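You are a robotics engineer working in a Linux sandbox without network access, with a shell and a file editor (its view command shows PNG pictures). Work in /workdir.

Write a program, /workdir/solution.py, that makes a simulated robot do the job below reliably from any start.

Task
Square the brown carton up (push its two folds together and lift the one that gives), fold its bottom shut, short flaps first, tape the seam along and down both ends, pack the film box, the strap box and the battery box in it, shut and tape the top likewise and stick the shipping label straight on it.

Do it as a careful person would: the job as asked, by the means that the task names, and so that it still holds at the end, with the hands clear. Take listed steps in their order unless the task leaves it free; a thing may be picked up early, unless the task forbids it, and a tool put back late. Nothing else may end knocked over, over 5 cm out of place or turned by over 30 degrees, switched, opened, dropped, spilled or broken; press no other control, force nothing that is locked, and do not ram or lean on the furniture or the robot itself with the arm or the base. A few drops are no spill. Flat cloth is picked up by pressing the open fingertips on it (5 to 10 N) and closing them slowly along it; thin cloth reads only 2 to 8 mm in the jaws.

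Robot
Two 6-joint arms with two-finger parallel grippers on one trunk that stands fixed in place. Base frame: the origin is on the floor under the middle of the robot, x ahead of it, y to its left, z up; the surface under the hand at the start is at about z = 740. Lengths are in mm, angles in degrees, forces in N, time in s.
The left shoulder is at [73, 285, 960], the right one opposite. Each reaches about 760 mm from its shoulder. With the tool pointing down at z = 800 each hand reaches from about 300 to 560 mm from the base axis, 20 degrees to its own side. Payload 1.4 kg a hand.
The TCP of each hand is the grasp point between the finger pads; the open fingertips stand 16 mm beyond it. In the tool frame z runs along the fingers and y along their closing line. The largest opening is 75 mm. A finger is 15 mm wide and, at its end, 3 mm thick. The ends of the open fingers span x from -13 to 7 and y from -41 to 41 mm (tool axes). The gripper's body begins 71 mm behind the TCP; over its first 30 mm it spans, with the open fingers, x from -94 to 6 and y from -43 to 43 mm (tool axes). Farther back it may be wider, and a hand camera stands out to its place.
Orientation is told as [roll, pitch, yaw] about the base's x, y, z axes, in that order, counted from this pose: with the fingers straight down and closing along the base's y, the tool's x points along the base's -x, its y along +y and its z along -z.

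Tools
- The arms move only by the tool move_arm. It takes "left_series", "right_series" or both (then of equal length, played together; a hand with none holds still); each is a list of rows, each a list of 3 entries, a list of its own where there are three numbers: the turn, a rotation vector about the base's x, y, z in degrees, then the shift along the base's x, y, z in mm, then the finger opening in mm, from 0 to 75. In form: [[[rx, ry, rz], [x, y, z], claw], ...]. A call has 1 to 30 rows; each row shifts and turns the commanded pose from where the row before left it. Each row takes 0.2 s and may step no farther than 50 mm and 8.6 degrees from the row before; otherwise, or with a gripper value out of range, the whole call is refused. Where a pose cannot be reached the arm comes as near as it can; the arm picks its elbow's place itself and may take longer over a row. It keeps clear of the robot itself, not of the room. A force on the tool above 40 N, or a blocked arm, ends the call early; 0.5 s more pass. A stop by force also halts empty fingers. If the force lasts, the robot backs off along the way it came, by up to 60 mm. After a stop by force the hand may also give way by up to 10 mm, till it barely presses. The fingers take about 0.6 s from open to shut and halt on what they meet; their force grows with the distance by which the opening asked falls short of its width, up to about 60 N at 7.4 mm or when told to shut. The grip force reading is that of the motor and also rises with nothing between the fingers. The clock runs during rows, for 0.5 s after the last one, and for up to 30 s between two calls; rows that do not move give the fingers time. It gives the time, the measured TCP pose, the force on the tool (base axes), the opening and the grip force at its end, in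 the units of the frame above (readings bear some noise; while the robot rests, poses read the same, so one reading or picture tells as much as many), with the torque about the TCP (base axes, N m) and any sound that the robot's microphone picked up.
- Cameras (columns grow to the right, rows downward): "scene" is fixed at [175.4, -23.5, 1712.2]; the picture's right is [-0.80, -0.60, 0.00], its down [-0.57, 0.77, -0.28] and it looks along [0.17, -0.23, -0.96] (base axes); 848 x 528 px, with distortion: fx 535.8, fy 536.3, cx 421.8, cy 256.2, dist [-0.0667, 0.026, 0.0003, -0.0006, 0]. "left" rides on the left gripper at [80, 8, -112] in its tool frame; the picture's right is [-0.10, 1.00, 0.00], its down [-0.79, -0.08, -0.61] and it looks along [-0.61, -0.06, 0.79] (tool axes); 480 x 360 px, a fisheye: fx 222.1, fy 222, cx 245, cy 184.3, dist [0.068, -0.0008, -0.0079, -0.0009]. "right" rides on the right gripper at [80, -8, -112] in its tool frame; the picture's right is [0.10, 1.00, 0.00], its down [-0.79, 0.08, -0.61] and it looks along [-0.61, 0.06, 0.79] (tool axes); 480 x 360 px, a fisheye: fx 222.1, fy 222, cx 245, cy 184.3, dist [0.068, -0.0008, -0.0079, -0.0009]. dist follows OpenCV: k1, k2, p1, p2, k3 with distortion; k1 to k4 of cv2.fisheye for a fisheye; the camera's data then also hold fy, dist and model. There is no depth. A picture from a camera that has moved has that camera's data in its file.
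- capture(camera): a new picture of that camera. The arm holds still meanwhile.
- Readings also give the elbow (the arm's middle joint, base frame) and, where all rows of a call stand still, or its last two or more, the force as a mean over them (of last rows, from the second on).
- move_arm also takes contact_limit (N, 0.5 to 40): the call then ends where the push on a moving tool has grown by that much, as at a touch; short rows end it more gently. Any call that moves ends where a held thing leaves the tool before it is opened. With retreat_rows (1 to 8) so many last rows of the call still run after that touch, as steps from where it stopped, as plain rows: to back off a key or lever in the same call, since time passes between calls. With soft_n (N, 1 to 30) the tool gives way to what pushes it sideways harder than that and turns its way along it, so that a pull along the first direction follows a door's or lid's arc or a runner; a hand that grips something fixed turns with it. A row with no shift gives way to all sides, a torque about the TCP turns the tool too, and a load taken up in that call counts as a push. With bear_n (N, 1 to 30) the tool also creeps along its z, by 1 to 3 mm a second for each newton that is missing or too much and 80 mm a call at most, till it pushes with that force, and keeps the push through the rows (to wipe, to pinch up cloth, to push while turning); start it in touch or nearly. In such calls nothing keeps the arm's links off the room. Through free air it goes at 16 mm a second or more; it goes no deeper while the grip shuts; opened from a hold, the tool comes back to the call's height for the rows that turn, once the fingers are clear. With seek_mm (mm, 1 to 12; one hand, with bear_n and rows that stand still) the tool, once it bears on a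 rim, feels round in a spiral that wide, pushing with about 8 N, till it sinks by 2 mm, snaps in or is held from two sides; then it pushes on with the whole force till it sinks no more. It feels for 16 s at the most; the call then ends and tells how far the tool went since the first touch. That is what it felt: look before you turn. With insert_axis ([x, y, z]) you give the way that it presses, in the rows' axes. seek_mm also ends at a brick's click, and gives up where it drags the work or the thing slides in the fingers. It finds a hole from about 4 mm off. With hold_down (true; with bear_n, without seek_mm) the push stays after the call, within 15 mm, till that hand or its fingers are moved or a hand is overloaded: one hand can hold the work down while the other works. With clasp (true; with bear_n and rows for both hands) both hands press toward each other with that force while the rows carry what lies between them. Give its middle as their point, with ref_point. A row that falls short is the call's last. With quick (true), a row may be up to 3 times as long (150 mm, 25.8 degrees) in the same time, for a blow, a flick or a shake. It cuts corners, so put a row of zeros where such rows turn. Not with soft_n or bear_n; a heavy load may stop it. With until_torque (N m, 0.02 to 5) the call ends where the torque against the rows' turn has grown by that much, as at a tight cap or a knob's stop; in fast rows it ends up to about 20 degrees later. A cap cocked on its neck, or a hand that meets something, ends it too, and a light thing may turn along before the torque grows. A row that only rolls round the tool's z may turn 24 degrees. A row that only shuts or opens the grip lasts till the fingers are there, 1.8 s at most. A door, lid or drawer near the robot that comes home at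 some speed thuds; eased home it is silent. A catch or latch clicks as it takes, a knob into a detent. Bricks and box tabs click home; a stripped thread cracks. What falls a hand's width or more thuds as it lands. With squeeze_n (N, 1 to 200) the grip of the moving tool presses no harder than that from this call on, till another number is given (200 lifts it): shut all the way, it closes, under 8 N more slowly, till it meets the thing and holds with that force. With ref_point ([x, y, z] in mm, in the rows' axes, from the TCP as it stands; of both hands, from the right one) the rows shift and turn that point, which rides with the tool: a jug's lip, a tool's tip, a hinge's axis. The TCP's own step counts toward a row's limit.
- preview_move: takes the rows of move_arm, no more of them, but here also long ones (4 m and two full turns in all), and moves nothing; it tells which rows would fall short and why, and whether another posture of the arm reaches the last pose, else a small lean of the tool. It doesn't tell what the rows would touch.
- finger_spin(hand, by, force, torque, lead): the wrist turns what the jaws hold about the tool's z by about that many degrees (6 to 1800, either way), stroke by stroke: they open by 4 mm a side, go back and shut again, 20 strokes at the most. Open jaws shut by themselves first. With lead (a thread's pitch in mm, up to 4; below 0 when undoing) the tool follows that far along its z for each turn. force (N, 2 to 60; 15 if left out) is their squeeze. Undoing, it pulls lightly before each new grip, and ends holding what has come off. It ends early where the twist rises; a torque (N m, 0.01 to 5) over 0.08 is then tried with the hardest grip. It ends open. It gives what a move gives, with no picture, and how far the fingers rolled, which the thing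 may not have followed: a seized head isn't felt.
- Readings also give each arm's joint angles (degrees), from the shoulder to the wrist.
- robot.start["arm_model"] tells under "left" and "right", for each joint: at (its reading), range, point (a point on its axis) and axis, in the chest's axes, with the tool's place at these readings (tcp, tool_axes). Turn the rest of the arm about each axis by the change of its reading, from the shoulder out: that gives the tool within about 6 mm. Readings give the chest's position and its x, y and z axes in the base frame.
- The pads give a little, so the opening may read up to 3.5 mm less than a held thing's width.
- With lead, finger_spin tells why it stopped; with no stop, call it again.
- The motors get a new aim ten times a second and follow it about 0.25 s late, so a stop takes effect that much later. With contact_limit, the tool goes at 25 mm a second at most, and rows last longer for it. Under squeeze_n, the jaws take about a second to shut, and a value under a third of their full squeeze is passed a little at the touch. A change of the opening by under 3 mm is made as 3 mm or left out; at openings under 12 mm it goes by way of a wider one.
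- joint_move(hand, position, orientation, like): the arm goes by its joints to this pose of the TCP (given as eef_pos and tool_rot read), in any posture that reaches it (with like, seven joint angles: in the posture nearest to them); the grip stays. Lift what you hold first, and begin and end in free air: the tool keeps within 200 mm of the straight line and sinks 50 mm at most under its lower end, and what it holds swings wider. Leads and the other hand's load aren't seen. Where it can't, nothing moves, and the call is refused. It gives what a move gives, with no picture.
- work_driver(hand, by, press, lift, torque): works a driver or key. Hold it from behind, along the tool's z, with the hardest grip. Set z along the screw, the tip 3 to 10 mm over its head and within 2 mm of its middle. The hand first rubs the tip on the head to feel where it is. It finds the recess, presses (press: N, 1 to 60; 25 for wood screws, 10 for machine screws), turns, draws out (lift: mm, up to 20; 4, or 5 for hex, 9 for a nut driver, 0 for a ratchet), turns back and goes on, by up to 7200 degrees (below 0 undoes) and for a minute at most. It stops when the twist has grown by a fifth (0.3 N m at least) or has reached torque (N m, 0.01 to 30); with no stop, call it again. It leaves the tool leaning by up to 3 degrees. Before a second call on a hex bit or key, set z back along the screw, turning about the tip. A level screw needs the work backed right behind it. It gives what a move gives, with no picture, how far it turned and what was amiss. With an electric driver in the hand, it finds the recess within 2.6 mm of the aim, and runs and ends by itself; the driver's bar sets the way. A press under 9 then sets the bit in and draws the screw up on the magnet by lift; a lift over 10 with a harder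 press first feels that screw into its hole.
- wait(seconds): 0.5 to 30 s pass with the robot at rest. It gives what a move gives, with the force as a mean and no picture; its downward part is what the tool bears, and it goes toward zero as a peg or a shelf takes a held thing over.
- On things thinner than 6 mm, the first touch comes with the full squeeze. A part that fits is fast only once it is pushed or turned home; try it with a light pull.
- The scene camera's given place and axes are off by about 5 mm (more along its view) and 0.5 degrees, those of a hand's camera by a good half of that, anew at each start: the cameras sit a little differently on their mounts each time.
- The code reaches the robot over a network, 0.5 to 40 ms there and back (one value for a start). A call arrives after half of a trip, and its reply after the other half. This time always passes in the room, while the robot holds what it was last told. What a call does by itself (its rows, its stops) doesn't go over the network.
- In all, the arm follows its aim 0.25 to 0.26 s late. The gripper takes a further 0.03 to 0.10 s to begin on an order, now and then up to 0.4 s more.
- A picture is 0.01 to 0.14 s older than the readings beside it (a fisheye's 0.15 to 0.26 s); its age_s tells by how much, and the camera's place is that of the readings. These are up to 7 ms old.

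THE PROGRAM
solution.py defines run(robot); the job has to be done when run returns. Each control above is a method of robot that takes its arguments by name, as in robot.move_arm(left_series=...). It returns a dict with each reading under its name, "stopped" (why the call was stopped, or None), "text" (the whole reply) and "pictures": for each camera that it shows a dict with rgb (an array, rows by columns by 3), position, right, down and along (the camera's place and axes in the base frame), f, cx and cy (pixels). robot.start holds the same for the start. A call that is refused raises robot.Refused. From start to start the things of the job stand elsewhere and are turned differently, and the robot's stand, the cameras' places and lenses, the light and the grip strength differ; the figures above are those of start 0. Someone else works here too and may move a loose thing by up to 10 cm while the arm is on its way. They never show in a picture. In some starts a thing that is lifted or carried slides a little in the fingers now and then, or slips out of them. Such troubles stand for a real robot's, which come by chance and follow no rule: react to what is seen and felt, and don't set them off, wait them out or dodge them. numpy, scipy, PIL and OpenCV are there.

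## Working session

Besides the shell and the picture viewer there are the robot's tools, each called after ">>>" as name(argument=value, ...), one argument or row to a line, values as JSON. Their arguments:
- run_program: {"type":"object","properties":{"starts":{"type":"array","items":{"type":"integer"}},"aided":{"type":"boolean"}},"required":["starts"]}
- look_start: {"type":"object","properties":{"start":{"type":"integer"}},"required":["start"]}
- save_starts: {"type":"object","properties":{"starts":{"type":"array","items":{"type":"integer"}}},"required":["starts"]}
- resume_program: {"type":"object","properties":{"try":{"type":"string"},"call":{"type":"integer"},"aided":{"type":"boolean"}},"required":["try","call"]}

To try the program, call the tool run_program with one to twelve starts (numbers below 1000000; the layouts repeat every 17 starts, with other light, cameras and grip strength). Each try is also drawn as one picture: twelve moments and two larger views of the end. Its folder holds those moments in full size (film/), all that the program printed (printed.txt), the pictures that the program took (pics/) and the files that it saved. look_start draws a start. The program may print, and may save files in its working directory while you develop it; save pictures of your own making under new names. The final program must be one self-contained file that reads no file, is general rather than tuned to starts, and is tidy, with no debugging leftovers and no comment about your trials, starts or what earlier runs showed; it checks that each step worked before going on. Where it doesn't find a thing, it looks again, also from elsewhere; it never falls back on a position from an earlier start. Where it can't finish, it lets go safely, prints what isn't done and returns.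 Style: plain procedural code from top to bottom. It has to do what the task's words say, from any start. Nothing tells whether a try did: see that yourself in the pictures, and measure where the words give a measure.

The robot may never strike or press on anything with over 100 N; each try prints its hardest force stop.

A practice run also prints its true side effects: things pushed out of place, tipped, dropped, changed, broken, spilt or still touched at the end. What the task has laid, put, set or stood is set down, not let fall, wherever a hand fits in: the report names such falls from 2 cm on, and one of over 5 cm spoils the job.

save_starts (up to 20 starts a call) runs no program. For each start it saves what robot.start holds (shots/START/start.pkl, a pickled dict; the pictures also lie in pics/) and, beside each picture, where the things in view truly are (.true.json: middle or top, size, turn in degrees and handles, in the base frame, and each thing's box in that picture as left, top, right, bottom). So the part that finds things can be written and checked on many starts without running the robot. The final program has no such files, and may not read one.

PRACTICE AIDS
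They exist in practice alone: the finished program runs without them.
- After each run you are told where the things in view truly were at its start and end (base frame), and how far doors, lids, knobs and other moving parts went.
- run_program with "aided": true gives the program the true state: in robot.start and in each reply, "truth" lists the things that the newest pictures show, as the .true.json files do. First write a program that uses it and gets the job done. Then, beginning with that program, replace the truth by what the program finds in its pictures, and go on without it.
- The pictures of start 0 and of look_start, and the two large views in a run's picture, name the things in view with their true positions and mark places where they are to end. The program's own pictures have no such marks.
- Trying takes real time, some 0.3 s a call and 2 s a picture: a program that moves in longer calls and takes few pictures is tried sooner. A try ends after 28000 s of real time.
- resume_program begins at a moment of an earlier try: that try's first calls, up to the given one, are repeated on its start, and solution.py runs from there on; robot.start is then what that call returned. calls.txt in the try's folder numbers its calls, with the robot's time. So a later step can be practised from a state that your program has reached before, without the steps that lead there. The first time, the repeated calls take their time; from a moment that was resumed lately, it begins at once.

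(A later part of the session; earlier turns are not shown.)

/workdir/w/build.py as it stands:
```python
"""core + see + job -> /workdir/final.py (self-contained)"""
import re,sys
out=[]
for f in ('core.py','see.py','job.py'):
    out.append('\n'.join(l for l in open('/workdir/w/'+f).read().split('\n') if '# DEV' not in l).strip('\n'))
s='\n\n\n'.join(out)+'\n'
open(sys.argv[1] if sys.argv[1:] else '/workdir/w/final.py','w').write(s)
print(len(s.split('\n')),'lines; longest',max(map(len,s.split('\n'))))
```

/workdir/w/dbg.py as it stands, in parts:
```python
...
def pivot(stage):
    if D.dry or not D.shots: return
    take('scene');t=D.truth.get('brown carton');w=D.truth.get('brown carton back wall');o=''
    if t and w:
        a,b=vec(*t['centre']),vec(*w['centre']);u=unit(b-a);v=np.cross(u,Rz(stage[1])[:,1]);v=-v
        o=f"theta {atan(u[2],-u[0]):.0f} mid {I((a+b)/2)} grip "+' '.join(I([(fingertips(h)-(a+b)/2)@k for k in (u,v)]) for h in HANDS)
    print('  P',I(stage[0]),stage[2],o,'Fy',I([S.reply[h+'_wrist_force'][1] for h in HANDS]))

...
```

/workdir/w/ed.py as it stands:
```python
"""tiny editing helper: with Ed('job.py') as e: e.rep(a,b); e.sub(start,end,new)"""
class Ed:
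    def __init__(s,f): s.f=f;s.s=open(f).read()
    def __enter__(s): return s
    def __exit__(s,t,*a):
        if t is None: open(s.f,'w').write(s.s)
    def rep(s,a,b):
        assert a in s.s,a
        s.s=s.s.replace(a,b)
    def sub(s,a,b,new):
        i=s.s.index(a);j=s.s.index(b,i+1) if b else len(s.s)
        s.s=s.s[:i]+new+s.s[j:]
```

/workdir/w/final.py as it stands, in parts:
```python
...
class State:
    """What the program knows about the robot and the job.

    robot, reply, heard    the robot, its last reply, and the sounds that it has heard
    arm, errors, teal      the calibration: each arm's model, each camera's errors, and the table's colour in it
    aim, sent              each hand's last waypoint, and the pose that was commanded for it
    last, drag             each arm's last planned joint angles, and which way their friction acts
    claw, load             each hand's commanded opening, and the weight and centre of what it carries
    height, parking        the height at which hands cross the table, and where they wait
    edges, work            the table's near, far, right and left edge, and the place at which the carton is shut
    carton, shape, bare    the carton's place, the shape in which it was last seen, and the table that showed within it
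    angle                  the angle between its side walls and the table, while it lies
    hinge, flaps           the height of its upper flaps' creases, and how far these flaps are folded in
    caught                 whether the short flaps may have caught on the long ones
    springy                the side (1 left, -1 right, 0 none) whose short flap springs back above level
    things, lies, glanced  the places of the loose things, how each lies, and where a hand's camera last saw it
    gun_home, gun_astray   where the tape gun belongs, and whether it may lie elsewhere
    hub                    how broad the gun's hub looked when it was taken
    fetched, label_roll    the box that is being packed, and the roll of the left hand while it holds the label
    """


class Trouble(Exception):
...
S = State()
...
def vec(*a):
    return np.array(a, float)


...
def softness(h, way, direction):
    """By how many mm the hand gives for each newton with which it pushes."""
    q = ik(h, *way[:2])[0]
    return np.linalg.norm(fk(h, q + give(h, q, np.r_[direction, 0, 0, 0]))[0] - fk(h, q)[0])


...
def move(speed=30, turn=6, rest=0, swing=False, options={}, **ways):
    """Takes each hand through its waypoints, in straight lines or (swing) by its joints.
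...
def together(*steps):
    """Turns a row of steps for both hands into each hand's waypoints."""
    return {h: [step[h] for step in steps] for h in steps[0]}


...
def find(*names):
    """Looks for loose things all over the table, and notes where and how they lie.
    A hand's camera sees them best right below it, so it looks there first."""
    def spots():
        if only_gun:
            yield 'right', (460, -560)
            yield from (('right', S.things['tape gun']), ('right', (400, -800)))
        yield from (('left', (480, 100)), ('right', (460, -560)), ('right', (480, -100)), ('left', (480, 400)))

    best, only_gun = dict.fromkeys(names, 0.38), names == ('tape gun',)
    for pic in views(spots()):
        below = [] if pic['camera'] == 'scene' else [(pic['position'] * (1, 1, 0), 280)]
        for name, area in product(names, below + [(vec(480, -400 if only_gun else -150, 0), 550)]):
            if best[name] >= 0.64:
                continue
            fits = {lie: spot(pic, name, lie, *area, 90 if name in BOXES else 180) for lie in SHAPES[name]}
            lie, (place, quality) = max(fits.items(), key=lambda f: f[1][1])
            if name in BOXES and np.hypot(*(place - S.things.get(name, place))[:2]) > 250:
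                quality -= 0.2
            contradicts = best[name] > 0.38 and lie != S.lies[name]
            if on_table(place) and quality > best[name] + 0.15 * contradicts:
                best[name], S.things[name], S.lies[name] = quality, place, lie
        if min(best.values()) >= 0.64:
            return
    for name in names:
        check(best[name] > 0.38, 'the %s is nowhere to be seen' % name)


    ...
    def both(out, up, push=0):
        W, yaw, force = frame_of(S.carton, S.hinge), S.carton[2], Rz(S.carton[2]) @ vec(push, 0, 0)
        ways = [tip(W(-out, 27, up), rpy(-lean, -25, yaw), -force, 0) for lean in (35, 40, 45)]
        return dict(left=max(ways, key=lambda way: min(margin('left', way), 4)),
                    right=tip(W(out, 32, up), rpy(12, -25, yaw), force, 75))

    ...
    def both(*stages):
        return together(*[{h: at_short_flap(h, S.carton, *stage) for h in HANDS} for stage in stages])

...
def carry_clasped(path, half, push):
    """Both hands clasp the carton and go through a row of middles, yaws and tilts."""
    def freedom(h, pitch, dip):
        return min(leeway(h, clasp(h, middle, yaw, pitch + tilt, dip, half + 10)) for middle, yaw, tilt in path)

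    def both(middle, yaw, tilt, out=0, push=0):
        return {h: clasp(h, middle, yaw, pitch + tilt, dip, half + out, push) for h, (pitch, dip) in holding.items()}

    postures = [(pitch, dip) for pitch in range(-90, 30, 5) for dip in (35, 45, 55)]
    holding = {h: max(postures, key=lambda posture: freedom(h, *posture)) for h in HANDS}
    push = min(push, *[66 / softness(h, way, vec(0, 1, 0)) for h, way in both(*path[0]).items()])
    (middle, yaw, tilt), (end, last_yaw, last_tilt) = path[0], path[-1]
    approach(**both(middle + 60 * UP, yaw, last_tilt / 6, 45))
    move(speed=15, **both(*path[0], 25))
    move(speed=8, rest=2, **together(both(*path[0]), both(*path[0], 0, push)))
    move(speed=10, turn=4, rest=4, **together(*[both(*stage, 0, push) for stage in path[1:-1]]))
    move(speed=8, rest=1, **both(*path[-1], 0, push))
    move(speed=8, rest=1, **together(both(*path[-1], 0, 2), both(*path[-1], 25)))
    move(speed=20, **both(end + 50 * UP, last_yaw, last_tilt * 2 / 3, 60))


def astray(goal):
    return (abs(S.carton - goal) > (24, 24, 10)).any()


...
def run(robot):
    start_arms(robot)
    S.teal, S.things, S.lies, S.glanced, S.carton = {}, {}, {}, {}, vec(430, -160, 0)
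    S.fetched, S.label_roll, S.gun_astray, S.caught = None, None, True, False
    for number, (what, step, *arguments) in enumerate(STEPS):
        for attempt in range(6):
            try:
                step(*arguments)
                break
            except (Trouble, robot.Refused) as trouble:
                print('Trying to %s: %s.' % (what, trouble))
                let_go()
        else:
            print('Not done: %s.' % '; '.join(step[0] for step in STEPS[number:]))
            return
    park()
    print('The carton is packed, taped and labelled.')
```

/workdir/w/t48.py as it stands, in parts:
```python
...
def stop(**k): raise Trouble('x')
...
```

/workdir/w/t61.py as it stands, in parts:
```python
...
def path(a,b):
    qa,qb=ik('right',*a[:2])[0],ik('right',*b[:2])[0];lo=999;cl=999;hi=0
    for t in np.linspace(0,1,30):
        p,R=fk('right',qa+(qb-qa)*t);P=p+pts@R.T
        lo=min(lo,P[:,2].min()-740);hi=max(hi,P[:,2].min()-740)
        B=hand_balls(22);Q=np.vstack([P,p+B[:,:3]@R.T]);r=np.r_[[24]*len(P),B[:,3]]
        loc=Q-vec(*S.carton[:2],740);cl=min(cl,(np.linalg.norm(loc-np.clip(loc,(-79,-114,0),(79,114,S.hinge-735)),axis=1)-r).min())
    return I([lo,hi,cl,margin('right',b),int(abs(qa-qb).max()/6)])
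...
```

```bash
cd /workdir/w; cp job.py job_v11.py; cp core.py core_v11.py; grep -n "caught  " core.py job.py; python3 - <<'EOF'
from ed import Ed
with Ed('job.py') as e:
    e.rep('''    A hand's camera sees them best right below it, so it looks there first."""''',
          '''    A hand's camera sees them best right below it, so it looks there first. A gun that is partly hidden can pass
    for one that is turned or stands on its edge, so in doubt the right hand's camera decides."""''')
    e.rep('''                quality -= 0.2
''', '''                quality -= 0.2
            if name == 'tape gun' and pic['camera'] != 'right' and (quality < 0.72 or lie.startswith('on')):
                quality = min(quality, 0.4)
''')
    e.rep('''    """Both hands clasp the carton and go through a row of middles, yaws and tilts."""''',
          '''    """Both hands clasp the carton and go through a row of middles, yaws and tilts.
    An arm that gives too far is stopped as blocked, so after a stop they clasp more gently."""''')
    e.rep('''    push = min(push, *[66 / softness(h, way, vec(0, 1, 0)) for h, way in both(*path[0]).items()])
''', '''    soft = max(softness(h, way, vec(0, 1, 0)) for h, way in both(*path[0]).items())
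    push = min(push, S.clasp_give / soft)
''')
    e.rep('''    move(speed=8, rest=2, **together(both(*path[0]), both(*path[0], 0, push)))
    pivot(path[0])  # DEV
    move(speed=10, turn=4, rest=4, **together(*[both(*stage, 0, push) for stage in path[1:-1]]))
    pivot(path[-2])  # DEV
    move(speed=8, rest=1, **both(*path[-1], 0, push))
''', '''    try:
        move(speed=8, rest=2, **together(both(*path[0]), both(*path[0], 0, push)))
        pivot(path[0])  # DEV
        move(speed=10, turn=4, rest=4, **together(*[both(*stage, 0, push) for stage in path[1:-1]]))
        pivot(path[-2])  # DEV
        move(speed=8, rest=1, **both(*path[-1], 0, push))
    except Trouble:
        S.clasp_give = max(push * soft - 7, 48)
        raise
''')
    e.rep('''    S.fetched, S.label_roll, S.gun_astray, S.caught = None, None, True, False
''', '''    S.fetched, S.label_roll, S.gun_astray, S.caught, S.clasp_give = None, None, True, False, 66
''')
with Ed('core.py') as e:
    e.rep('''    things, lies, glanced ''', '''    clasp_give             how far the arms may give while they clasp the carton
    things, lies, glanced ''')
EOF
python3 build.py /workdir/w/final.py; python3 lint.py final.py | grep undefined; diff sol_v11.py final.py; sed -n '/^def find(/,/^def still_there/p' final.py
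```

```text
core.py:34:    caught                 whether the short flaps may have caught on the long ones
2014 lines; longest 120
35a36
>     clasp_give             how far the arms may give while they clasp the carton
758c759,760
<     A hand's camera sees them best right below it, so it looks there first."""
---
>     A hand's camera sees them best right below it, so it looks there first. A gun that is partly hidden can pass
>     for one that is turned or stands on its edge, so in doubt the right hand's camera decides."""
774a777,778
>             if name == 'tape gun' and pic['camera'] != 'right' and (quality < 0.72 or lie.startswith('on')):
>                 quality = min(quality, 0.4)
1585c1589,1590
<     """Both hands clasp the carton and go through a row of middles, yaws and tilts."""
---
>     """Both hands clasp the carton and go through a row of middles, yaws and tilts.
>     An arm that gives too far is stopped as blocked, so after a stop they clasp more gently."""
1594c1599,1600
<     push = min(push, *[66 / softness(h, way, vec(0, 1, 0)) for h, way in both(*path[0]).items()])
---
>     soft = max(softness(h, way, vec(0, 1, 0)) for h, way in both(*path[0]).items())
>     push = min(push, S.clasp_give / soft)
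1598,1600c1604,1610
<     move(speed=8, rest=2, **together(both(*path[0]), both(*path[0], 0, push)))
<     move(speed=10, turn=4, rest=4, **together(*[both(*stage, 0, push) for stage in path[1:-1]]))
<     move(speed=8, rest=1, **both(*path[-1], 0, push))
---
>     try:
>         move(speed=8, rest=2, **together(both(*path[0]), both(*path[0], 0, push)))
>         move(speed=10, turn=4, rest=4, **together(*[both(*stage, 0, push) for stage in path[1:-1]]))
>         move(speed=8, rest=1, **both(*path[-1], 0, push))
>     except Trouble:
>         S.clasp_give = max(push * soft - 7, 48)
>         raise
1990c2000
<     S.fetched, S.label_roll, S.gun_astray, S.caught = None, None, True, False
---
>     S.fetched, S.label_roll, S.gun_astray, S.caught, S.clasp_give = None, None, True, False, 66
def find(*names):
    """Looks for loose things all over the table, and notes where and how they lie.
    A hand's camera sees them best right below it, so it looks there first. A gun that is partly hidden can pass
    for one that is turned or stands on its edge, so in doubt the right hand's camera decides."""
    def spots():
        if only_gun:
            yield 'right', (460, -560)
            yield from (('right', S.things['tape gun']), ('right', (400, -800)))
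        yield from (('left', (480, 100)), ('right', (460, -560)), ('right', (480, -100)), ('left', (480, 400)))

    best, only_gun = dict.fromkeys(names, 0.38), names == ('tape gun',)
    for pic in views(spots()):
        below = [] if pic['camera'] == 'scene' else [(pic['position'] * (1, 1, 0), 280)]
        for name, area in product(names, below + [(vec(480, -400 if only_gun else -150, 0), 550)]):
            if best[name] >= 0.64:
                continue
            fits = {lie: spot(pic, name, lie, *area, 90 if name in BOXES else 180) for lie in SHAPES[name]}
            lie, (place, quality) = max(fits.items(), key=lambda f: f[1][1])
            if name in BOXES and np.hypot(*(place - S.things.get(name, place))[:2]) > 250:
                quality -= 0.2
            if name == 'tape gun' and pic['camera'] != 'right' and (quality < 0.72 or lie.startswith('on')):
                quality = min(quality, 0.4)
            contradicts = best[name] > 0.38 and lie != S.lies[name]
            if on_table(place) and quality > best[name] + 0.15 * contradicts:
                best[name], S.things[name], S.lies[name] = quality, place, lie
        if min(best.values()) >= 0.64:
            return
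    for name in names:
        check(best[name] > 0.38, 'the %s is nowhere to be seen' % name)


def still_there(h, name):
```

```bash
cd /workdir/w; cp final.py sol_v12.py; cp final.py /workdir/solution.py
```

```text
(no output)
```

>>> run_program(
  starts=[514,512,524,525,526,527,528,529,530,531,532,533],
)

```text
start 514: the program ran to its end; ended at 1693 s after 757 calls; force stops 1, the hardest at 40 N; side effects: none; picture: runs/137_start514/film.png
truly, at the start (base frame, mm): brown carton middle [429.0, -92.0, 742.0], turned -87.0 degrees; film box middle [505.0, 111.0, 759.0], turned 12.0 degrees; brown carton inside top [385.0, -95.0, 818.0], turned -87.0 degrees; strap box middle [359.0, 144.0, 760.0], turned 35.0 degrees; battery box middle [299.0, 252.0, 755.0], turned -76.0 degrees; shipping label middle [504.0, 303.0, 815.0], turned -73.0 degrees; label feeder middle [528.0, 310.0, 777.0], turned -73.0 degrees; brown carton left bottom flap middle [343.0, -62.0, 748.0], turned to 0.0 degrees (shut 90.0, open 0.0); brown carton front bottom flap middle [340.0, -97.0, 742.0], turned to 0.0 degrees (shut 90.0, open 0.0); brown carton left wall middle [427.0, -57.0, 748.0], turned to 2.0 degrees (shut 90.0, open 0.0); brown carton back bottom flap middle [349.0, -247.0, 751.0], turned to 0.0 degrees (shut 90.0, open 0.0); brown carton right bottom flap middle [354.0, -281.0, 744.0], turned to -0.0 degrees (shut 90.0, open 0.0); brown carton back wall middle [437.0, -242.0, 751.0], turned to 178.0 degrees (shut 90.0, open 0.0); brown carton left top flap middle [512.0, -53.0, 748.0], turned to 0.0 degrees (shut 90.0, open 0.0); brown carton front top flap middle [518.0, -87.0, 742.0], turned to 0.0 degrees (shut 90.0, open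 0.0); brown carton right wall middle [439.0, -277.0, 744.0], turned to 2.0 degrees (shut 90.0, open 0.0)
truly, at the end (base frame, mm): brown carton middle [491.0, -182.0, 792.0], turned -87.0 degrees; shipping label middle [449.0, -190.0, 845.0], turned -178.0 degrees
truly, parts that move: brown carton left bottom flap turns from 90 (shut) to 0 (open) degrees: 0 at the start, 0 to 154.6 on the way, 89.7 at the end; brown carton front bottom flap turns from 90 (shut) to 0 (open) degrees: 0 at the start, -0.7 to 90.3 on the way, 90.2 at the end; brown carton left wall turns from 90 (shut) to 0 (open) degrees: 2 at the start, 2 to 135 on the way, 88.9 at the end; brown carton back bottom flap turns from 90 (shut) to 0 (open) degrees: 0 at the start, -19.4 to 90.3 on the way, 89.9 at the end; brown carton right bottom flap turns from 90 (shut) to 0 (open) degrees: -0 at the start, -0 to 157.1 on the way, 89.7 at the end; brown carton back wall turns from 90 (shut) to 0 (open) degrees: 178 at the start, 45 to 178 on the way, 91.1 at the end; brown carton left top flap turns from 90 (shut) to 0 (open) degrees: 0 at the start, 0 to 132.4 on the way, 89.8 at the end; brown carton front top flap turns from 90 (shut) to 0 (open) degrees: 0 at the start, 0 to 90.3 on the way, 90.1 at the end
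Trying to pack the battery box: the battery box is not in the fingers.
Trying to press it down straight: an arm was stopped on its way.
The carton is packed, taped and labelled.

start 512: the program ran to its end; ended at 1512 s after 684 calls; force stops 0; side effects: none; picture: runs/137_start512/film.png
truly, at the start (base frame, mm): brown carton middle [450.0, -255.0, 742.0], turned -90.0 degrees; film box middle [575.0, -94.0, 759.0], turned 159.0 degrees; brown carton inside top [405.0, -255.0, 818.0], turned -90.0 degrees; strap box middle [371.0, -16.0, 760.0], turned -1.0 degrees; battery box middle [455.0, 103.0, 755.0], turned -18.0 degrees; shipping label middle [555.0, 50.0, 815.0], turned -90.0 degrees; brown carton front bottom flap middle [361.0, -255.0, 742.0], turned to 0.0 degrees (shut 90.0, open 0.0); brown carton left bottom flap middle [365.0, -220.0, 748.0], turned to 0.0 degrees (shut 90.0, open 0.0); brown carton back bottom flap middle [361.0, -405.0, 751.0], turned to 0.0 degrees (shut 90.0, open 0.0); brown carton left wall middle [450.0, -220.0, 748.0], turned to 2.0 degrees (shut 90.0, open 0.0); brown carton back wall middle [450.0, -405.0, 751.0], turned to 178.0 degrees (shut 90.0, open 0.0); brown carton front top flap middle [539.0, -255.0, 742.0], turned to 0.0 degrees (shut 90.0, open 0.0); brown carton left top flap middle [535.0, -220.0, 748.0], turned to 0.0 degrees (shut 90.0, open 0.0); brown carton back top flap middle [539.0, -405.0, 751.0], turned to 0.0 degrees (shut 90.0, open 0.0); red tape gun middle [464.0, -666.0, 769.0], turned 10.0 degrees
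truly, at the end (base frame, mm): brown carton middle [471.0, -179.0, 792.0], turned -87.0 degrees; shipping label middle [431.0, -176.0, 845.0], turned -175.0 degrees
truly, parts that move: brown carton front bottom flap turns from 90 (shut) to 0 (open) degrees: 0 at the start, 0 to 90.3 on the way, 89.9 at the end; brown carton left bottom flap turns from 90 (shut) to 0 (open) degrees: 0 at the start, 0 to 154.1 on the way, 89.7 at the end; brown carton back bottom flap turns from 90 (shut) to 0 (open) degrees: 0 at the start, -12.2 to 90 on the way, 90 at the end; brown carton left wall turns from 90 (shut) to 0 (open) degrees: 2 at the start, 2 to 135 on the way, 88.9 at the end; brown carton back wall turns from 90 (shut) to 0 (open) degrees: 178 at the start, 45 to 178 on the way, 91.1 at the end; brown carton front top flap turns from 90 (shut) to 0 (open) degrees: 0 at the start, -0.4 to 90.3 on the way, 90.2 at the end; brown carton left top flap turns from 90 (shut) to 0 (open) degrees: 0 at the start, 0 to 132.4 on the way, 89.9 at the end; brown carton back top flap turns from 90 (shut) to 0 (open) degrees: 0 at the start, -4.7 to 90.2 on the way, 89.9 at the end
Trying to turn the carton over: an arm was stopped on its way.
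The carton is packed, taped and labelled.

start 524: the program ran to its end; ended at 1590 s after 723 calls; force stops 0; side effects: none; picture: runs/137_start524/film.png
truly, at the start (base frame, mm): brown carton middle [274.0, -119.0, 742.0], turned -89.0 degrees; film box middle [427.0, 43.0, 759.0], turned -26.0 degrees; brown carton inside top [229.0, -120.0, 818.0], turned -89.0 degrees; strap box middle [277.0, 97.0, 760.0], turned -101.0 degrees; battery box middle [266.0, 263.0, 755.0], turned 172.0 degrees; shipping label middle [428.0, 264.0, 815.0], turned -116.0 degrees; brown carton front top flap middle [363.0, -117.0, 742.0], turned to 0.0 degrees (shut 90.0, open 0.0); brown carton left top flap middle [358.0, -82.0, 748.0], turned to 0.0 degrees (shut 90.0, open 0.0); brown carton back top flap middle [367.0, -267.0, 751.0], turned to 0.0 degrees (shut 90.0, open 0.0); brown carton left wall middle [273.0, -84.0, 748.0], turned to 2.0 degrees (shut 90.0, open 0.0); brown carton back wall middle [278.0, -269.0, 751.0], turned to 178.0 degrees (shut 90.0, open 0.0); brown carton front bottom flap middle [185.0, -121.0, 742.0], turned to 0.0 degrees (shut 90.0, open 0.0); label feeder middle [451.0, 252.0, 777.0], turned -116.0 degrees; brown carton left bottom flap middle [188.0, -86.0, 748.0], turned to 0.0 degrees (shut 90.0, open 0.0); brown carton back bottom flap middle [189.0, -271.0, 751.0], turned to 0.0 degrees (shut 90.0, open 0.0); carton leaflet middle [663.0, -126.0, 873.0], turned -102.0 degrees
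truly, at the end (base frame, mm): brown carton middle [454.0, -179.0, 792.0], turned -90.0 degrees; shipping label middle [409.0, -181.0, 845.0], turned -179.0 degrees
truly, parts that move: brown carton front top flap turns from 90 (shut) to 0 (open) degrees: 0 at the start, -0.6 to 90.3 on the way, 90.2 at the end; brown carton left top flap turns from 90 (shut) to 0 (open) degrees: 0 at the start, 0 to 134.3 on the way, 89.9 at the end; brown carton back top flap turns from 90 (shut) to 0 (open) degrees: 0 at the start, -4.8 to 90.3 on the way, 90 at the end; brown carton left wall turns from 90 (shut) to 0 (open) degrees: 2 at the start, 2 to 135 on the way, 88.9 at the end; brown carton back wall turns from 90 (shut) to 0 (open) degrees: 178 at the start, 45 to 178 on the way, 91.1 at the end; brown carton front bottom flap turns from 90 (shut) to 0 (open) degrees: 0 at the start, 0 to 90.3 on the way, 90 at the end; brown carton left bottom flap turns from 90 (shut) to 0 (open) degrees: 0 at the start, 0 to 153.4 on the way, 89.7 at the end; brown carton back bottom flap turns from 90 (shut) to 0 (open) degrees: 0 at the start, -20.5 to 90 on the way, 90 at the end
Trying to pack the second long box: an arm was stopped on its way.
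Trying to tape one end of the top: the tape gun has slipped out.
The carton is packed, taped and labelled.

start 525: the program ran to its end; ended at 1575 s after 707 calls; force stops 0; side effects: none; picture: runs/137_start525/film.png
truly, at the start (base frame, mm): film box middle [684.0, 60.0, 759.0], turned 25.0 degrees; brown carton inside top [466.0, -91.0, 818.0], turned -99.0 degrees; strap box middle [438.0, 132.0, 760.0], turned -30.0 degrees; battery box middle [488.0, 291.0, 755.0], turned -56.0 degrees; shipping label middle [651.0, 192.0, 815.0], turned -80.0 degrees; brown carton front bottom flap middle [422.0, -84.0, 742.0], turned to 0.0 degrees (shut 90.0, open 0.0); brown carton left bottom flap middle [432.0, -50.0, 748.0], turned to 0.0 degrees (shut 90.0, open 0.0); brown carton back bottom flap middle [398.0, -232.0, 751.0], turned to 0.0 degrees (shut 90.0, open 0.0); brown carton left wall middle [516.0, -64.0, 748.0], turned to 2.0 degrees (shut 90.0, open 0.0); brown carton back wall middle [486.0, -246.0, 751.0], turned to 178.0 degrees (shut 90.0, open 0.0); brown carton left top flap middle [599.0, -77.0, 748.0], turned to 0.0 degrees (shut 90.0, open 0.0); brown carton front top flap middle [598.0, -112.0, 742.0], turned to 0.0 degrees (shut 90.0, open 0.0); brown carton back top flap middle [574.0, -260.0, 751.0], turned to 0.0 degrees (shut 90.0, open 0.0); label feeder middle [676.0, 196.0, 777.0], turned -80.0 degrees
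truly, at the end (base frame, mm): brown carton middle [508.0, -179.0, 792.0], turned -87.0 degrees; shipping label middle [461.0, -186.0, 845.0], turned -174.0 degrees
truly, parts that move: brown carton front bottom flap turns from 90 (shut) to 0 (open) degrees: 0 at the start, -1.5 to 90.4 on the way, 90 at the end; brown carton left bottom flap turns from 90 (shut) to 0 (open) degrees: 0 at the start, 0 to 156.6 on the way, 89.7 at the end; brown carton back bottom flap turns from 90 (shut) to 0 (open) degrees: 0 at the start, -18.6 to 90.4 on the way, 90 at the end; brown carton left wall turns from 90 (shut) to 0 (open) degrees: 2 at the start, 2 to 135 on the way, 89 at the end; brown carton back wall turns from 90 (shut) to 0 (open) degrees: 178 at the start, 45 to 178 on the way, 91 at the end; brown carton left top flap turns from 90 (shut) to 0 (open) degrees: 0 at the start, 0 to 132.4 on the way, 89.8 at the end; brown carton front top flap turns from 90 (shut) to 0 (open) degrees: 0 at the start, -1.4 to 90.3 on the way, 90.2 at the end; brown carton back top flap turns from 90 (shut) to 0 (open) degrees: 0 at the start, -4 to 90.2 on the way, 89.8 at the end
The carton is packed, taped and labelled.

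start 526: the program ran to its end; ended at 1654 s after 750 calls; force stops 0; side effects: none; picture: runs/137_start526/film.png
truly, at the start (base frame, mm): brown carton middle [392.0, -61.0, 742.0], turned -90.0 degrees; film box middle [590.0, 92.0, 759.0], turned 1.0 degrees; brown carton inside top [348.0, -61.0, 818.0], turned -90.0 degrees; strap box middle [390.0, 106.0, 760.0], turned -8.0 degrees; battery box middle [395.0, 232.0, 755.0], turned 62.0 degrees; shipping label middle [540.0, 213.0, 815.0], turned -56.0 degrees; brown carton back bottom flap middle [304.0, -211.0, 751.0], turned to 0.0 degrees (shut 90.0, open 0.0); brown carton front bottom flap middle [303.0, -62.0, 742.0], turned to 0.0 degrees (shut 90.0, open 0.0); brown carton left bottom flap middle [307.0, -26.0, 748.0], turned to 0.0 degrees (shut 90.0, open 0.0); brown carton back wall middle [393.0, -211.0, 751.0], turned to 178.0 degrees (shut 90.0, open 0.0); brown carton right bottom flap middle [308.0, -247.0, 744.0], turned to -0.0 degrees (shut 90.0, open 0.0); brown carton left wall middle [392.0, -26.0, 748.0], turned to 2.0 degrees (shut 90.0, open 0.0); brown carton right wall middle [393.0, -246.0, 744.0], turned to 2.0 degrees (shut 90.0, open 0.0); brown carton back top flap middle [482.0, -211.0, 751.0], turned to 0.0 degrees (shut 90.0, open 0.0); brown carton front top flap middle [481.0, -61.0, 742.0], turned to 0.0 degrees (shut 90.0, open 0.0); brown carton left top flap middle [477.0, -26.0, 748.0], turned to 0.0 degrees (shut 90.0, open 0.0)
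truly, at the end (base frame, mm): brown carton middle [513.0, -181.0, 792.0], turned -89.0 degrees; shipping label middle [467.0, -191.0, 845.0], turned 179.0 degrees
truly, parts that move: brown carton back bottom flap turns from 90 (shut) to 0 (open) degrees: 0 at the start, -19.7 to 90.1 on the way, 90 at the end; brown carton front bottom flap turns from 90 (shut) to 0 (open) degrees: 0 at the start, -2.1 to 90.3 on the way, 90 at the end; brown carton left bottom flap turns from 90 (shut) to 0 (open) degrees: 0 at the start, 0 to 157 on the way, 89.7 at the end; brown carton back wall turns from 90 (shut) to 0 (open) degrees: 178 at the start, 45 to 178 on the way, 91 at the end; brown carton right bottom flap turns from 90 (shut) to 0 (open) degrees: -0 at the start, -0 to 158.4 on the way, 89.7 at the end; brown carton left wall turns from 90 (shut) to 0 (open) degrees: 2 at the start, 2 to 135 on the way, 89 at the end; brown carton right wall turns from 90 (shut) to 0 (open) degrees: 2 at the start, 2 to 135 on the way, 89 at the end; brown carton back top flap turns from 90 (shut) to 0 (open) degrees: 0 at the start, -3.4 to 90.3 on the way, 90 at the end
Trying to pack the second long box: an arm was stopped on its way.
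Trying to pack the battery box: an arm was stopped on its way.
The carton is packed, taped and labelled.

start 527: the program ran to its end; ended at 1574 s after 717 calls; force stops 0; side effects: none; picture: runs/137_start527/film.png
truly, at the start (base frame, mm): brown carton middle [317.0, -256.0, 742.0], turned -66.0 degrees; film box middle [485.0, -88.0, 759.0], turned 177.0 degrees; brown carton inside top [276.0, -274.0, 818.0], turned -66.0 degrees; strap box middle [314.0, -70.0, 760.0], turned 33.0 degrees; battery box middle [304.0, 76.0, 755.0], turned 45.0 degrees; shipping label middle [493.0, 83.0, 815.0], turned -116.0 degrees; brown carton back bottom flap middle [298.0, -429.0, 751.0], turned to 0.0 degrees (shut 90.0, open 0.0); brown carton back wall middle [379.0, -392.0, 751.0], turned to 178.0 degrees (shut 90.0, open 0.0); brown carton front bottom flap middle [236.0, -293.0, 742.0], turned to 0.0 degrees (shut 90.0, open 0.0); brown carton left bottom flap middle [225.0, -259.0, 748.0], turned to 0.0 degrees (shut 90.0, open 0.0); brown carton left wall middle [302.0, -224.0, 748.0], turned to 2.0 degrees (shut 90.0, open 0.0); brown carton back top flap middle [460.0, -355.0, 751.0], turned to 0.0 degrees (shut 90.0, open 0.0); brown carton front top flap middle [398.0, -219.0, 742.0], turned to 0.0 degrees (shut 90.0, open 0.0); brown carton left top flap middle [380.0, -189.0, 748.0], turned to 0.0 degrees (shut 90.0, open 0.0); red tape gun middle [364.0, -666.0, 769.0], turned 10.0 degrees; label feeder middle [516.0, 72.0, 777.0], turned -116.0 degrees
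truly, at the end (base frame, mm): brown carton middle [513.0, -222.0, 792.0], turned -88.0 degrees; shipping label middle [476.0, -222.0, 845.0], turned -175.0 degrees
truly, parts that move: brown carton back bottom flap turns from 90 (shut) to 0 (open) degrees: 0 at the start, -14.5 to 90 on the way, 90 at the end; brown carton back wall turns from 90 (shut) to 0 (open) degrees: 178 at the start, 45 to 178 on the way, 91.1 at the end; brown carton front bottom flap turns from 90 (shut) to 0 (open) degrees: 0 at the start, 0 to 90.3 on the way, 90 at the end; brown carton left bottom flap turns from 90 (shut) to 0 (open) degrees: 0 at the start, 0 to 156.9 on the way, 89.7 at the end; brown carton left wall turns from 90 (shut) to 0 (open) degrees: 2 at the start, 2 to 135 on the way, 88.9 at the end; brown carton back top flap turns from 90 (shut) to 0 (open) degrees: 0 at the start, -4.2 to 90.2 on the way, 89.8 at the end; brown carton front top flap turns from 90 (shut) to 0 (open) degrees: 0 at the start, -0.4 to 90.3 on the way, 90.2 at the end; brown carton left top flap turns from 90 (shut) to 0 (open) degrees: 0 at the start, 0 to 132.5 on the way, 89.9 at the end
Trying to tape one end of the bottom: the tape gun has slid in the fingers.
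Trying to tape the other end of the top: the tape gun has slid in the fingers.
The carton is packed, taped and labelled.

start 528: the program ran to its end; ended at 1556 s after 702 calls; force stops 0; side effects: none; picture: runs/137_start528/film.png
truly, at the start (base frame, mm): brown carton middle [489.0, -273.0, 742.0], turned -110.0 degrees; film box middle [607.0, -103.0, 759.0], turned -176.0 degrees; brown carton inside top [447.0, -258.0, 818.0], turned -110.0 degrees; strap box middle [463.0, -73.0, 760.0], turned 5.0 degrees; battery box middle [518.0, 119.0, 755.0], turned 5.0 degrees; shipping label middle [705.0, 29.0, 815.0], turned -98.0 degrees; brown carton front bottom flap middle [406.0, -243.0, 742.0], turned to 0.0 degrees (shut 90.0, open 0.0); brown carton left bottom flap middle [421.0, -211.0, 748.0], turned to 0.0 degrees (shut 90.0, open 0.0); brown carton back bottom flap middle [355.0, -384.0, 751.0], turned to 0.0 degrees (shut 90.0, open 0.0); brown carton left wall middle [501.0, -240.0, 748.0], turned to 2.0 degrees (shut 90.0, open 0.0); brown carton right bottom flap middle [347.0, -418.0, 744.0], turned to -0.0 degrees (shut 90.0, open 0.0); brown carton back wall middle [439.0, -414.0, 751.0], turned to 178.0 degrees (shut 90.0, open 0.0); brown carton left top flap middle [581.0, -269.0, 748.0], turned to 0.0 degrees (shut 90.0, open 0.0); brown carton front top flap middle [573.0, -303.0, 742.0], turned to 0.0 degrees (shut 90.0, open 0.0); brown carton back top flap middle [522.0, -444.0, 751.0], turned to 0.0 degrees (shut 90.0, open 0.0)
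truly, at the end (base frame, mm): brown carton middle [496.0, -178.0, 792.0], turned -86.0 degrees; shipping label middle [449.0, -175.0, 845.0], turned -177.0 degrees
truly, parts that move: brown carton front bottom flap turns from 90 (shut) to 0 (open) degrees: 0 at the start, -0.7 to 90.3 on the way, 89.9 at the end; brown carton left bottom flap turns from 90 (shut) to 0 (open) degrees: 0 at the start, 0 to 155.1 on the way, 89.7 at the end; brown carton back bottom flap turns from 90 (shut) to 0 (open) degrees: 0 at the start, -19.9 to 90 on the way, 90 at the end; brown carton left wall turns from 90 (shut) to 0 (open) degrees: 2 at the start, 2 to 135 on the way, 89 at the end; brown carton right bottom flap turns from 90 (shut) to 0 (open) degrees: -0 at the start, -0 to 157.6 on the way, 89.7 at the end; brown carton back wall turns from 90 (shut) to 0 (open) degrees: 178 at the start, 45 to 178 on the way, 91 at the end; brown carton left top flap turns from 90 (shut) to 0 (open) degrees: 0 at the start, 0 to 134.4 on the way, 89.9 at the end; brown carton front top flap turns from 90 (shut) to 0 (open) degrees: 0 at the start, -0.5 to 90.3 on the way, 90.2 at the end
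Trying to pack the battery box: an arm was stopped on its way.
Trying to tape the other end of the top: the tape gun has been moved.
The carton is packed, taped and labelled.

start 529: the program ran to its end; ended at 1474 s after 663 calls; force stops 0; side effects: none; picture: runs/137_start529/film.png
truly, at the start (base frame, mm): brown carton middle [450.0, -255.0, 742.0], turned -90.0 degrees; film box middle [575.0, -94.0, 759.0], turned 159.0 degrees; brown carton inside top [405.0, -255.0, 818.0], turned -90.0 degrees; strap box middle [371.0, -16.0, 760.0], turned -1.0 degrees; battery box middle [455.0, 103.0, 755.0], turned -18.0 degrees; shipping label middle [555.0, 50.0, 815.0], turned -90.0 degrees; brown carton left bottom flap middle [365.0, -220.0, 748.0], turned to 0.0 degrees (shut 90.0, open 0.0); brown carton front bottom flap middle [361.0, -255.0, 742.0], turned to 0.0 degrees (shut 90.0, open 0.0); brown carton back bottom flap middle [361.0, -405.0, 751.0], turned to 0.0 degrees (shut 90.0, open 0.0); brown carton left wall middle [450.0, -220.0, 748.0], turned to 2.0 degrees (shut 90.0, open 0.0); brown carton back wall middle [450.0, -405.0, 751.0], turned to 178.0 degrees (shut 90.0, open 0.0); brown carton left top flap middle [535.0, -220.0, 748.0], turned to 0.0 degrees (shut 90.0, open 0.0); brown carton front top flap middle [539.0, -255.0, 742.0], turned to 0.0 degrees (shut 90.0, open 0.0); brown carton back top flap middle [539.0, -405.0, 751.0], turned to 0.0 degrees (shut 90.0, open 0.0)
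truly, at the end (base frame, mm): brown carton middle [469.0, -182.0, 792.0], turned -88.0 degrees; shipping label middle [428.0, -183.0, 845.0], turned -177.0 degrees
truly, parts that move: brown carton left bottom flap turns from 90 (shut) to 0 (open) degrees: 0 at the start, 0 to 155.8 on the way, 89.7 at the end; brown carton front bottom flap turns from 90 (shut) to 0 (open) degrees: 0 at the start, 0 to 90.3 on the way, 90.1 at the end; brown carton back bottom flap turns from 90 (shut) to 0 (open) degrees: 0 at the start, -17.9 to 90.1 on the way, 90 at the end; brown carton left wall turns from 90 (shut) to 0 (open) degrees: 2 at the start, 2 to 135 on the way, 88.9 at the end; brown carton back wall turns from 90 (shut) to 0 (open) degrees: 178 at the start, 45 to 178 on the way, 91.1 at the end; brown carton left top flap turns from 90 (shut) to 0 (open) degrees: 0 at the start, 0 to 134.3 on the way, 89.9 at the end; brown carton front top flap turns from 90 (shut) to 0 (open) degrees: 0 at the start, 0 to 90.3 on the way, 90.2 at the end; brown carton back top flap turns from 90 (shut) to 0 (open) degrees: 0 at the start, -5.9 to 90.2 on the way, 89.9 at the end
Trying to slide the carton to where it can be shut: an arm was stopped on its way.
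The carton is packed, taped and labelled.

start 530: the program ran to its end; ended at 1663 s after 751 calls; force stops 0; side effects: none; picture: runs/137_start530/film.png
truly, at the start (base frame, mm): brown carton middle [458.0, -169.0, 742.0], turned -97.0 degrees; film box middle [540.0, 37.0, 759.0], turned -99.0 degrees; brown carton inside top [413.0, -163.0, 818.0], turned -97.0 degrees; strap box middle [375.0, 62.0, 760.0], turned 147.0 degrees; battery box middle [533.0, 206.0, 755.0], turned 91.0 degrees; shipping label middle [653.0, 169.0, 815.0], turned -125.0 degrees; brown carton left bottom flap middle [378.0, -123.0, 748.0], turned to 0.0 degrees (shut 90.0, open 0.0); brown carton front bottom flap middle [369.0, -157.0, 742.0], turned to 0.0 degrees (shut 90.0, open 0.0); brown carton left wall middle [462.0, -134.0, 748.0], turned to 2.0 degrees (shut 90.0, open 0.0); brown carton back bottom flap middle [350.0, -306.0, 751.0], turned to 0.0 degrees (shut 90.0, open 0.0); brown carton right bottom flap middle [350.0, -341.0, 744.0], turned to -0.0 degrees (shut 90.0, open 0.0); brown carton back wall middle [439.0, -317.0, 751.0], turned to 178.0 degrees (shut 90.0, open 0.0); brown carton left top flap middle [546.0, -144.0, 748.0], turned to 0.0 degrees (shut 90.0, open 0.0); brown carton right wall middle [434.0, -352.0, 744.0], turned to 2.0 degrees (shut 90.0, open 0.0); brown carton front top flap middle [546.0, -180.0, 742.0], turned to 0.0 degrees (shut 90.0, open 0.0); brown carton back top flap middle [527.0, -328.0, 751.0], turned to 0.0 degrees (shut 90.0, open 0.0)
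truly, at the end (base frame, mm): brown carton middle [499.0, -186.0, 792.0], turned -89.0 degrees; shipping label middle [456.0, -189.0, 845.0], turned 179.0 degrees
truly, parts that move: brown carton left bottom flap turns from 90 (shut) to 0 (open) degrees: 0 at the start, 0 to 155 on the way, 89.8 at the end; brown carton front bottom flap turns from 90 (shut) to 0 (open) degrees: 0 at the start, -1.4 to 90.3 on the way, 90.1 at the end; brown carton left wall turns from 90 (shut) to 0 (open) degrees: 2 at the start, 2 to 135 on the way, 89.2 at the end; brown carton back bottom flap turns from 90 (shut) to 0 (open) degrees: 0 at the start, -16 to 90 on the way, 90 at the end; brown carton right bottom flap turns from 90 (shut) to 0 (open) degrees: -0 at the start, -0 to 160.2 on the way, 89.7 at the end; brown carton back wall turns from 90 (shut) to 0 (open) degrees: 178 at the start, 45 to 178 on the way, 90.8 at the end; brown carton left top flap turns from 90 (shut) to 0 (open) degrees: 0 at the start, 0 to 134.4 on the way, 89.8 at the end; brown carton right wall turns from 90 (shut) to 0 (open) degrees: 2 at the start, 2 to 135 on the way, 89.2 at the end
Trying to pack the second long box: the film box has moved.
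Trying to fold the near top flap: it jams on the short flaps.
The carton is packed, taped and labelled.

start 531: the program ran to its end; ended at 1544 s after 693 calls; force stops 0; side effects: none; picture: runs/137_start531/film.png
truly, at the start (base frame, mm): brown carton middle [429.0, -92.0, 742.0], turned -87.0 degrees; film box middle [505.0, 111.0, 759.0], turned 12.0 degrees; brown carton inside top [385.0, -94.0, 818.0], turned -87.0 degrees; strap box middle [359.0, 144.0, 760.0], turned 35.0 degrees; battery box middle [299.0, 252.0, 755.0], turned -76.0 degrees; shipping label middle [504.0, 303.0, 815.0], turned -73.0 degrees; brown carton left bottom flap middle [343.0, -62.0, 748.0], turned to 0.0 degrees (shut 90.0, open 0.0); brown carton front bottom flap middle [341.0, -97.0, 742.0], turned to 0.0 degrees (shut 90.0, open 0.0); brown carton left wall middle [427.0, -57.0, 748.0], turned to 2.0 degrees (shut 90.0, open 0.0); brown carton back bottom flap middle [349.0, -247.0, 751.0], turned to 0.0 degrees (shut 90.0, open 0.0); brown carton back wall middle [437.0, -242.0, 751.0], turned to 178.0 degrees (shut 90.0, open 0.0); brown carton left top flap middle [512.0, -52.0, 748.0], turned to 0.0 degrees (shut 90.0, open 0.0); brown carton front top flap middle [518.0, -87.0, 742.0], turned to 0.0 degrees (shut 90.0, open 0.0); brown carton back top flap middle [526.0, -237.0, 751.0], turned to 0.0 degrees (shut 90.0, open 0.0); label feeder middle [528.0, 310.0, 777.0], turned -73.0 degrees; red tape gun middle [414.0, -466.0, 769.0], turned 10.0 degrees
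truly, at the end (base frame, mm): brown carton middle [501.0, -169.0, 792.0], turned -86.0 degrees; shipping label middle [456.0, -169.0, 845.0], turned -175.0 degrees
truly, parts that move: brown carton left bottom flap turns from 90 (shut) to 0 (open) degrees: 0 at the start, 0 to 155 on the way, 89.7 at the end; brown carton front bottom flap turns from 90 (shut) to 0 (open) degrees: 0 at the start, -1.5 to 90.3 on the way, 90 at the end; brown carton left wall turns from 90 (shut) to 0 (open) degrees: 2 at the start, 2 to 135 on the way, 89 at the end; brown carton back bottom flap turns from 90 (shut) to 0 (open) degrees: 0 at the start, -19.7 to 90.1 on the way, 90 at the end; brown carton back wall turns from 90 (shut) to 0 (open) degrees: 178 at the start, 45 to 178 on the way, 91 at the end; brown carton left top flap turns from 90 (shut) to 0 (open) degrees: 0 at the start, -0.5 to 132.4 on the way, 89.9 at the end; brown carton front top flap turns from 90 (shut) to 0 (open) degrees: 0 at the start, 0 to 90.3 on the way, 90.2 at the end; brown carton back top flap turns from 90 (shut) to 0 (open) degrees: 0 at the start, -3.5 to 90.2 on the way, 89.8 at the end
The carton is packed, taped and labelled.

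start 532: the program ran to its end; ended at 1573 s after 718 calls; force stops 0; side effects: none; picture: runs/137_start532/film.png
truly, at the start (base frame, mm): brown carton middle [360.0, -220.0, 742.0], turned -78.0 degrees; film box middle [563.0, -100.0, 759.0], turned -13.0 degrees; brown carton inside top [316.0, -230.0, 818.0], turned -78.0 degrees; strap box middle [355.0, -21.0, 760.0], turned -143.0 degrees; battery box middle [267.0, 148.0, 755.0], turned -52.0 degrees; shipping label middle [496.0, 157.0, 815.0], turned -104.0 degrees; brown carton left bottom flap middle [270.0, -204.0, 748.0], turned to 0.0 degrees (shut 90.0, open 0.0); brown carton front bottom flap middle [273.0, -239.0, 742.0], turned to 0.0 degrees (shut 90.0, open 0.0); brown carton left wall middle [353.0, -186.0, 748.0], turned to 2.0 degrees (shut 90.0, open 0.0); brown carton back bottom flap middle [305.0, -385.0, 751.0], turned to 0.0 degrees (shut 90.0, open 0.0); brown carton back wall middle [392.0, -367.0, 751.0], turned to 178.0 degrees (shut 90.0, open 0.0); brown carton left top flap middle [436.0, -168.0, 748.0], turned to 0.0 degrees (shut 90.0, open 0.0); brown carton front top flap middle [447.0, -202.0, 742.0], turned to 0.0 degrees (shut 90.0, open 0.0); brown carton back top flap middle [478.0, -348.0, 751.0], turned to 0.0 degrees (shut 90.0, open 0.0); label feeder middle [521.0, 151.0, 777.0], turned -104.0 degrees; red tape gun middle [414.0, -616.0, 769.0], turned 10.0 degrees
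truly, at the end (base frame, mm): brown carton middle [486.0, -175.0, 792.0], turned -88.0 degrees; shipping label middle [442.0, -174.0, 845.0], turned -177.0 degrees
truly, parts that move: brown carton left bottom flap turns from 90 (shut) to 0 (open) degrees: 0 at the start, 0 to 153.1 on the way, 89.7 at the end; brown carton front bottom flap turns from 90 (shut) to 0 (open) degrees: 0 at the start, 0 to 90.3 on the way, 90 at the end; brown carton left wall turns from 90 (shut) to 0 (open) degrees: 2 at the start, 2 to 135 on the way, 89.9 at the end; brown carton back bottom flap turns from 90 (shut) to 0 (open) degrees: 0 at the start, -18.2 to 90 on the way, 90 at the end; brown carton back wall turns from 90 (shut) to 0 (open) degrees: 178 at the start, 45 to 178 on the way, 90.1 at the end; brown carton left top flap turns from 90 (shut) to 0 (open) degrees: 0 at the start, 0 to 134.4 on the way, 89.8 at the end; brown carton front top flap turns from 90 (shut) to 0 (open) degrees: 0 at the start, -0.1 to 90.3 on the way, 90.1 at the end; brown carton back top flap turns from 90 (shut) to 0 (open) degrees: 0 at the start, -4.6 to 89.9 on the way, 89.6 at the end
Trying to tape one end of the bottom: the tape gun has slid in the fingers.
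Trying to pack the battery box: the battery box has moved.
The carton is packed, taped and labelled.

start 533: the program ran to its end; ended at 1721 s after 761 calls; force stops 0; side effects: none; picture: runs/137_start533/film.png
truly, at the start (base frame, mm): brown carton middle [400.0, -205.0, 742.0], turned -90.0 degrees; film box middle [585.0, -34.0, 759.0], turned -140.0 degrees; brown carton inside top [355.0, -205.0, 818.0], turned -90.0 degrees; strap box middle [379.0, -10.0, 760.0], turned -82.0 degrees; battery box middle [251.0, 42.0, 755.0], turned 142.0 degrees; shipping label middle [505.0, 100.0, 815.0], turned -90.0 degrees; brown carton front bottom flap middle [311.0, -205.0, 742.0], turned to 0.0 degrees (shut 90.0, open 0.0); brown carton back bottom flap middle [311.0, -355.0, 751.0], turned to 0.0 degrees (shut 90.0, open 0.0); brown carton left bottom flap middle [315.0, -170.0, 748.0], turned to 0.0 degrees (shut 90.0, open 0.0); brown carton back wall middle [400.0, -355.0, 751.0], turned to 178.0 degrees (shut 90.0, open 0.0); brown carton left wall middle [400.0, -170.0, 748.0], turned to 2.0 degrees (shut 90.0, open 0.0); brown carton front top flap middle [489.0, -205.0, 742.0], turned to 0.0 degrees (shut 90.0, open 0.0); brown carton left top flap middle [485.0, -170.0, 748.0], turned to 0.0 degrees (shut 90.0, open 0.0); brown carton back top flap middle [489.0, -355.0, 751.0], turned to 0.0 degrees (shut 90.0, open 0.0); red tape gun middle [414.0, -616.0, 769.0], turned 10.0 degrees; label feeder middle [531.0, 100.0, 777.0], turned -90.0 degrees
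truly, at the end (base frame, mm): brown carton middle [517.0, -200.0, 792.0], turned -92.0 degrees; shipping label middle [479.0, -199.0, 845.0], turned 179.0 degrees
truly, parts that move: brown carton front bottom flap turns from 90 (shut) to 0 (open) degrees: 0 at the start, 0 to 90.3 on the way, 90.1 at the end; brown carton back bottom flap turns from 90 (shut) to 0 (open) degrees: 0 at the start, -9.8 to 90.2 on the way, 89.9 at the end; brown carton left bottom flap turns from 90 (shut) to 0 (open) degrees: 0 at the start, 0 to 155.5 on the way, 89.7 at the end; brown carton back wall turns from 90 (shut) to 0 (open) degrees: 178 at the start, 45 to 178 on the way, 91.1 at the end; brown carton left wall turns from 90 (shut) to 0 (open) degrees: 2 at the start, 2 to 135 on the way, 88.9 at the end; brown carton front top flap turns from 90 (shut) to 0 (open) degrees: 0 at the start, -0.4 to 90.3 on the way, 90.1 at the end; brown carton left top flap turns from 90 (shut) to 0 (open) degrees: 0 at the start, 0 to 134.3 on the way, 89.8 at the end; brown carton back top flap turns from 90 (shut) to 0 (open) degrees: 0 at the start, -2.9 to 90.3 on the way, 89.8 at the end
Trying to pack the second long box: the film box has moved.
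Trying to pack the second long box: an arm was stopped on its way.
The carton is packed, taped and labelled.
```

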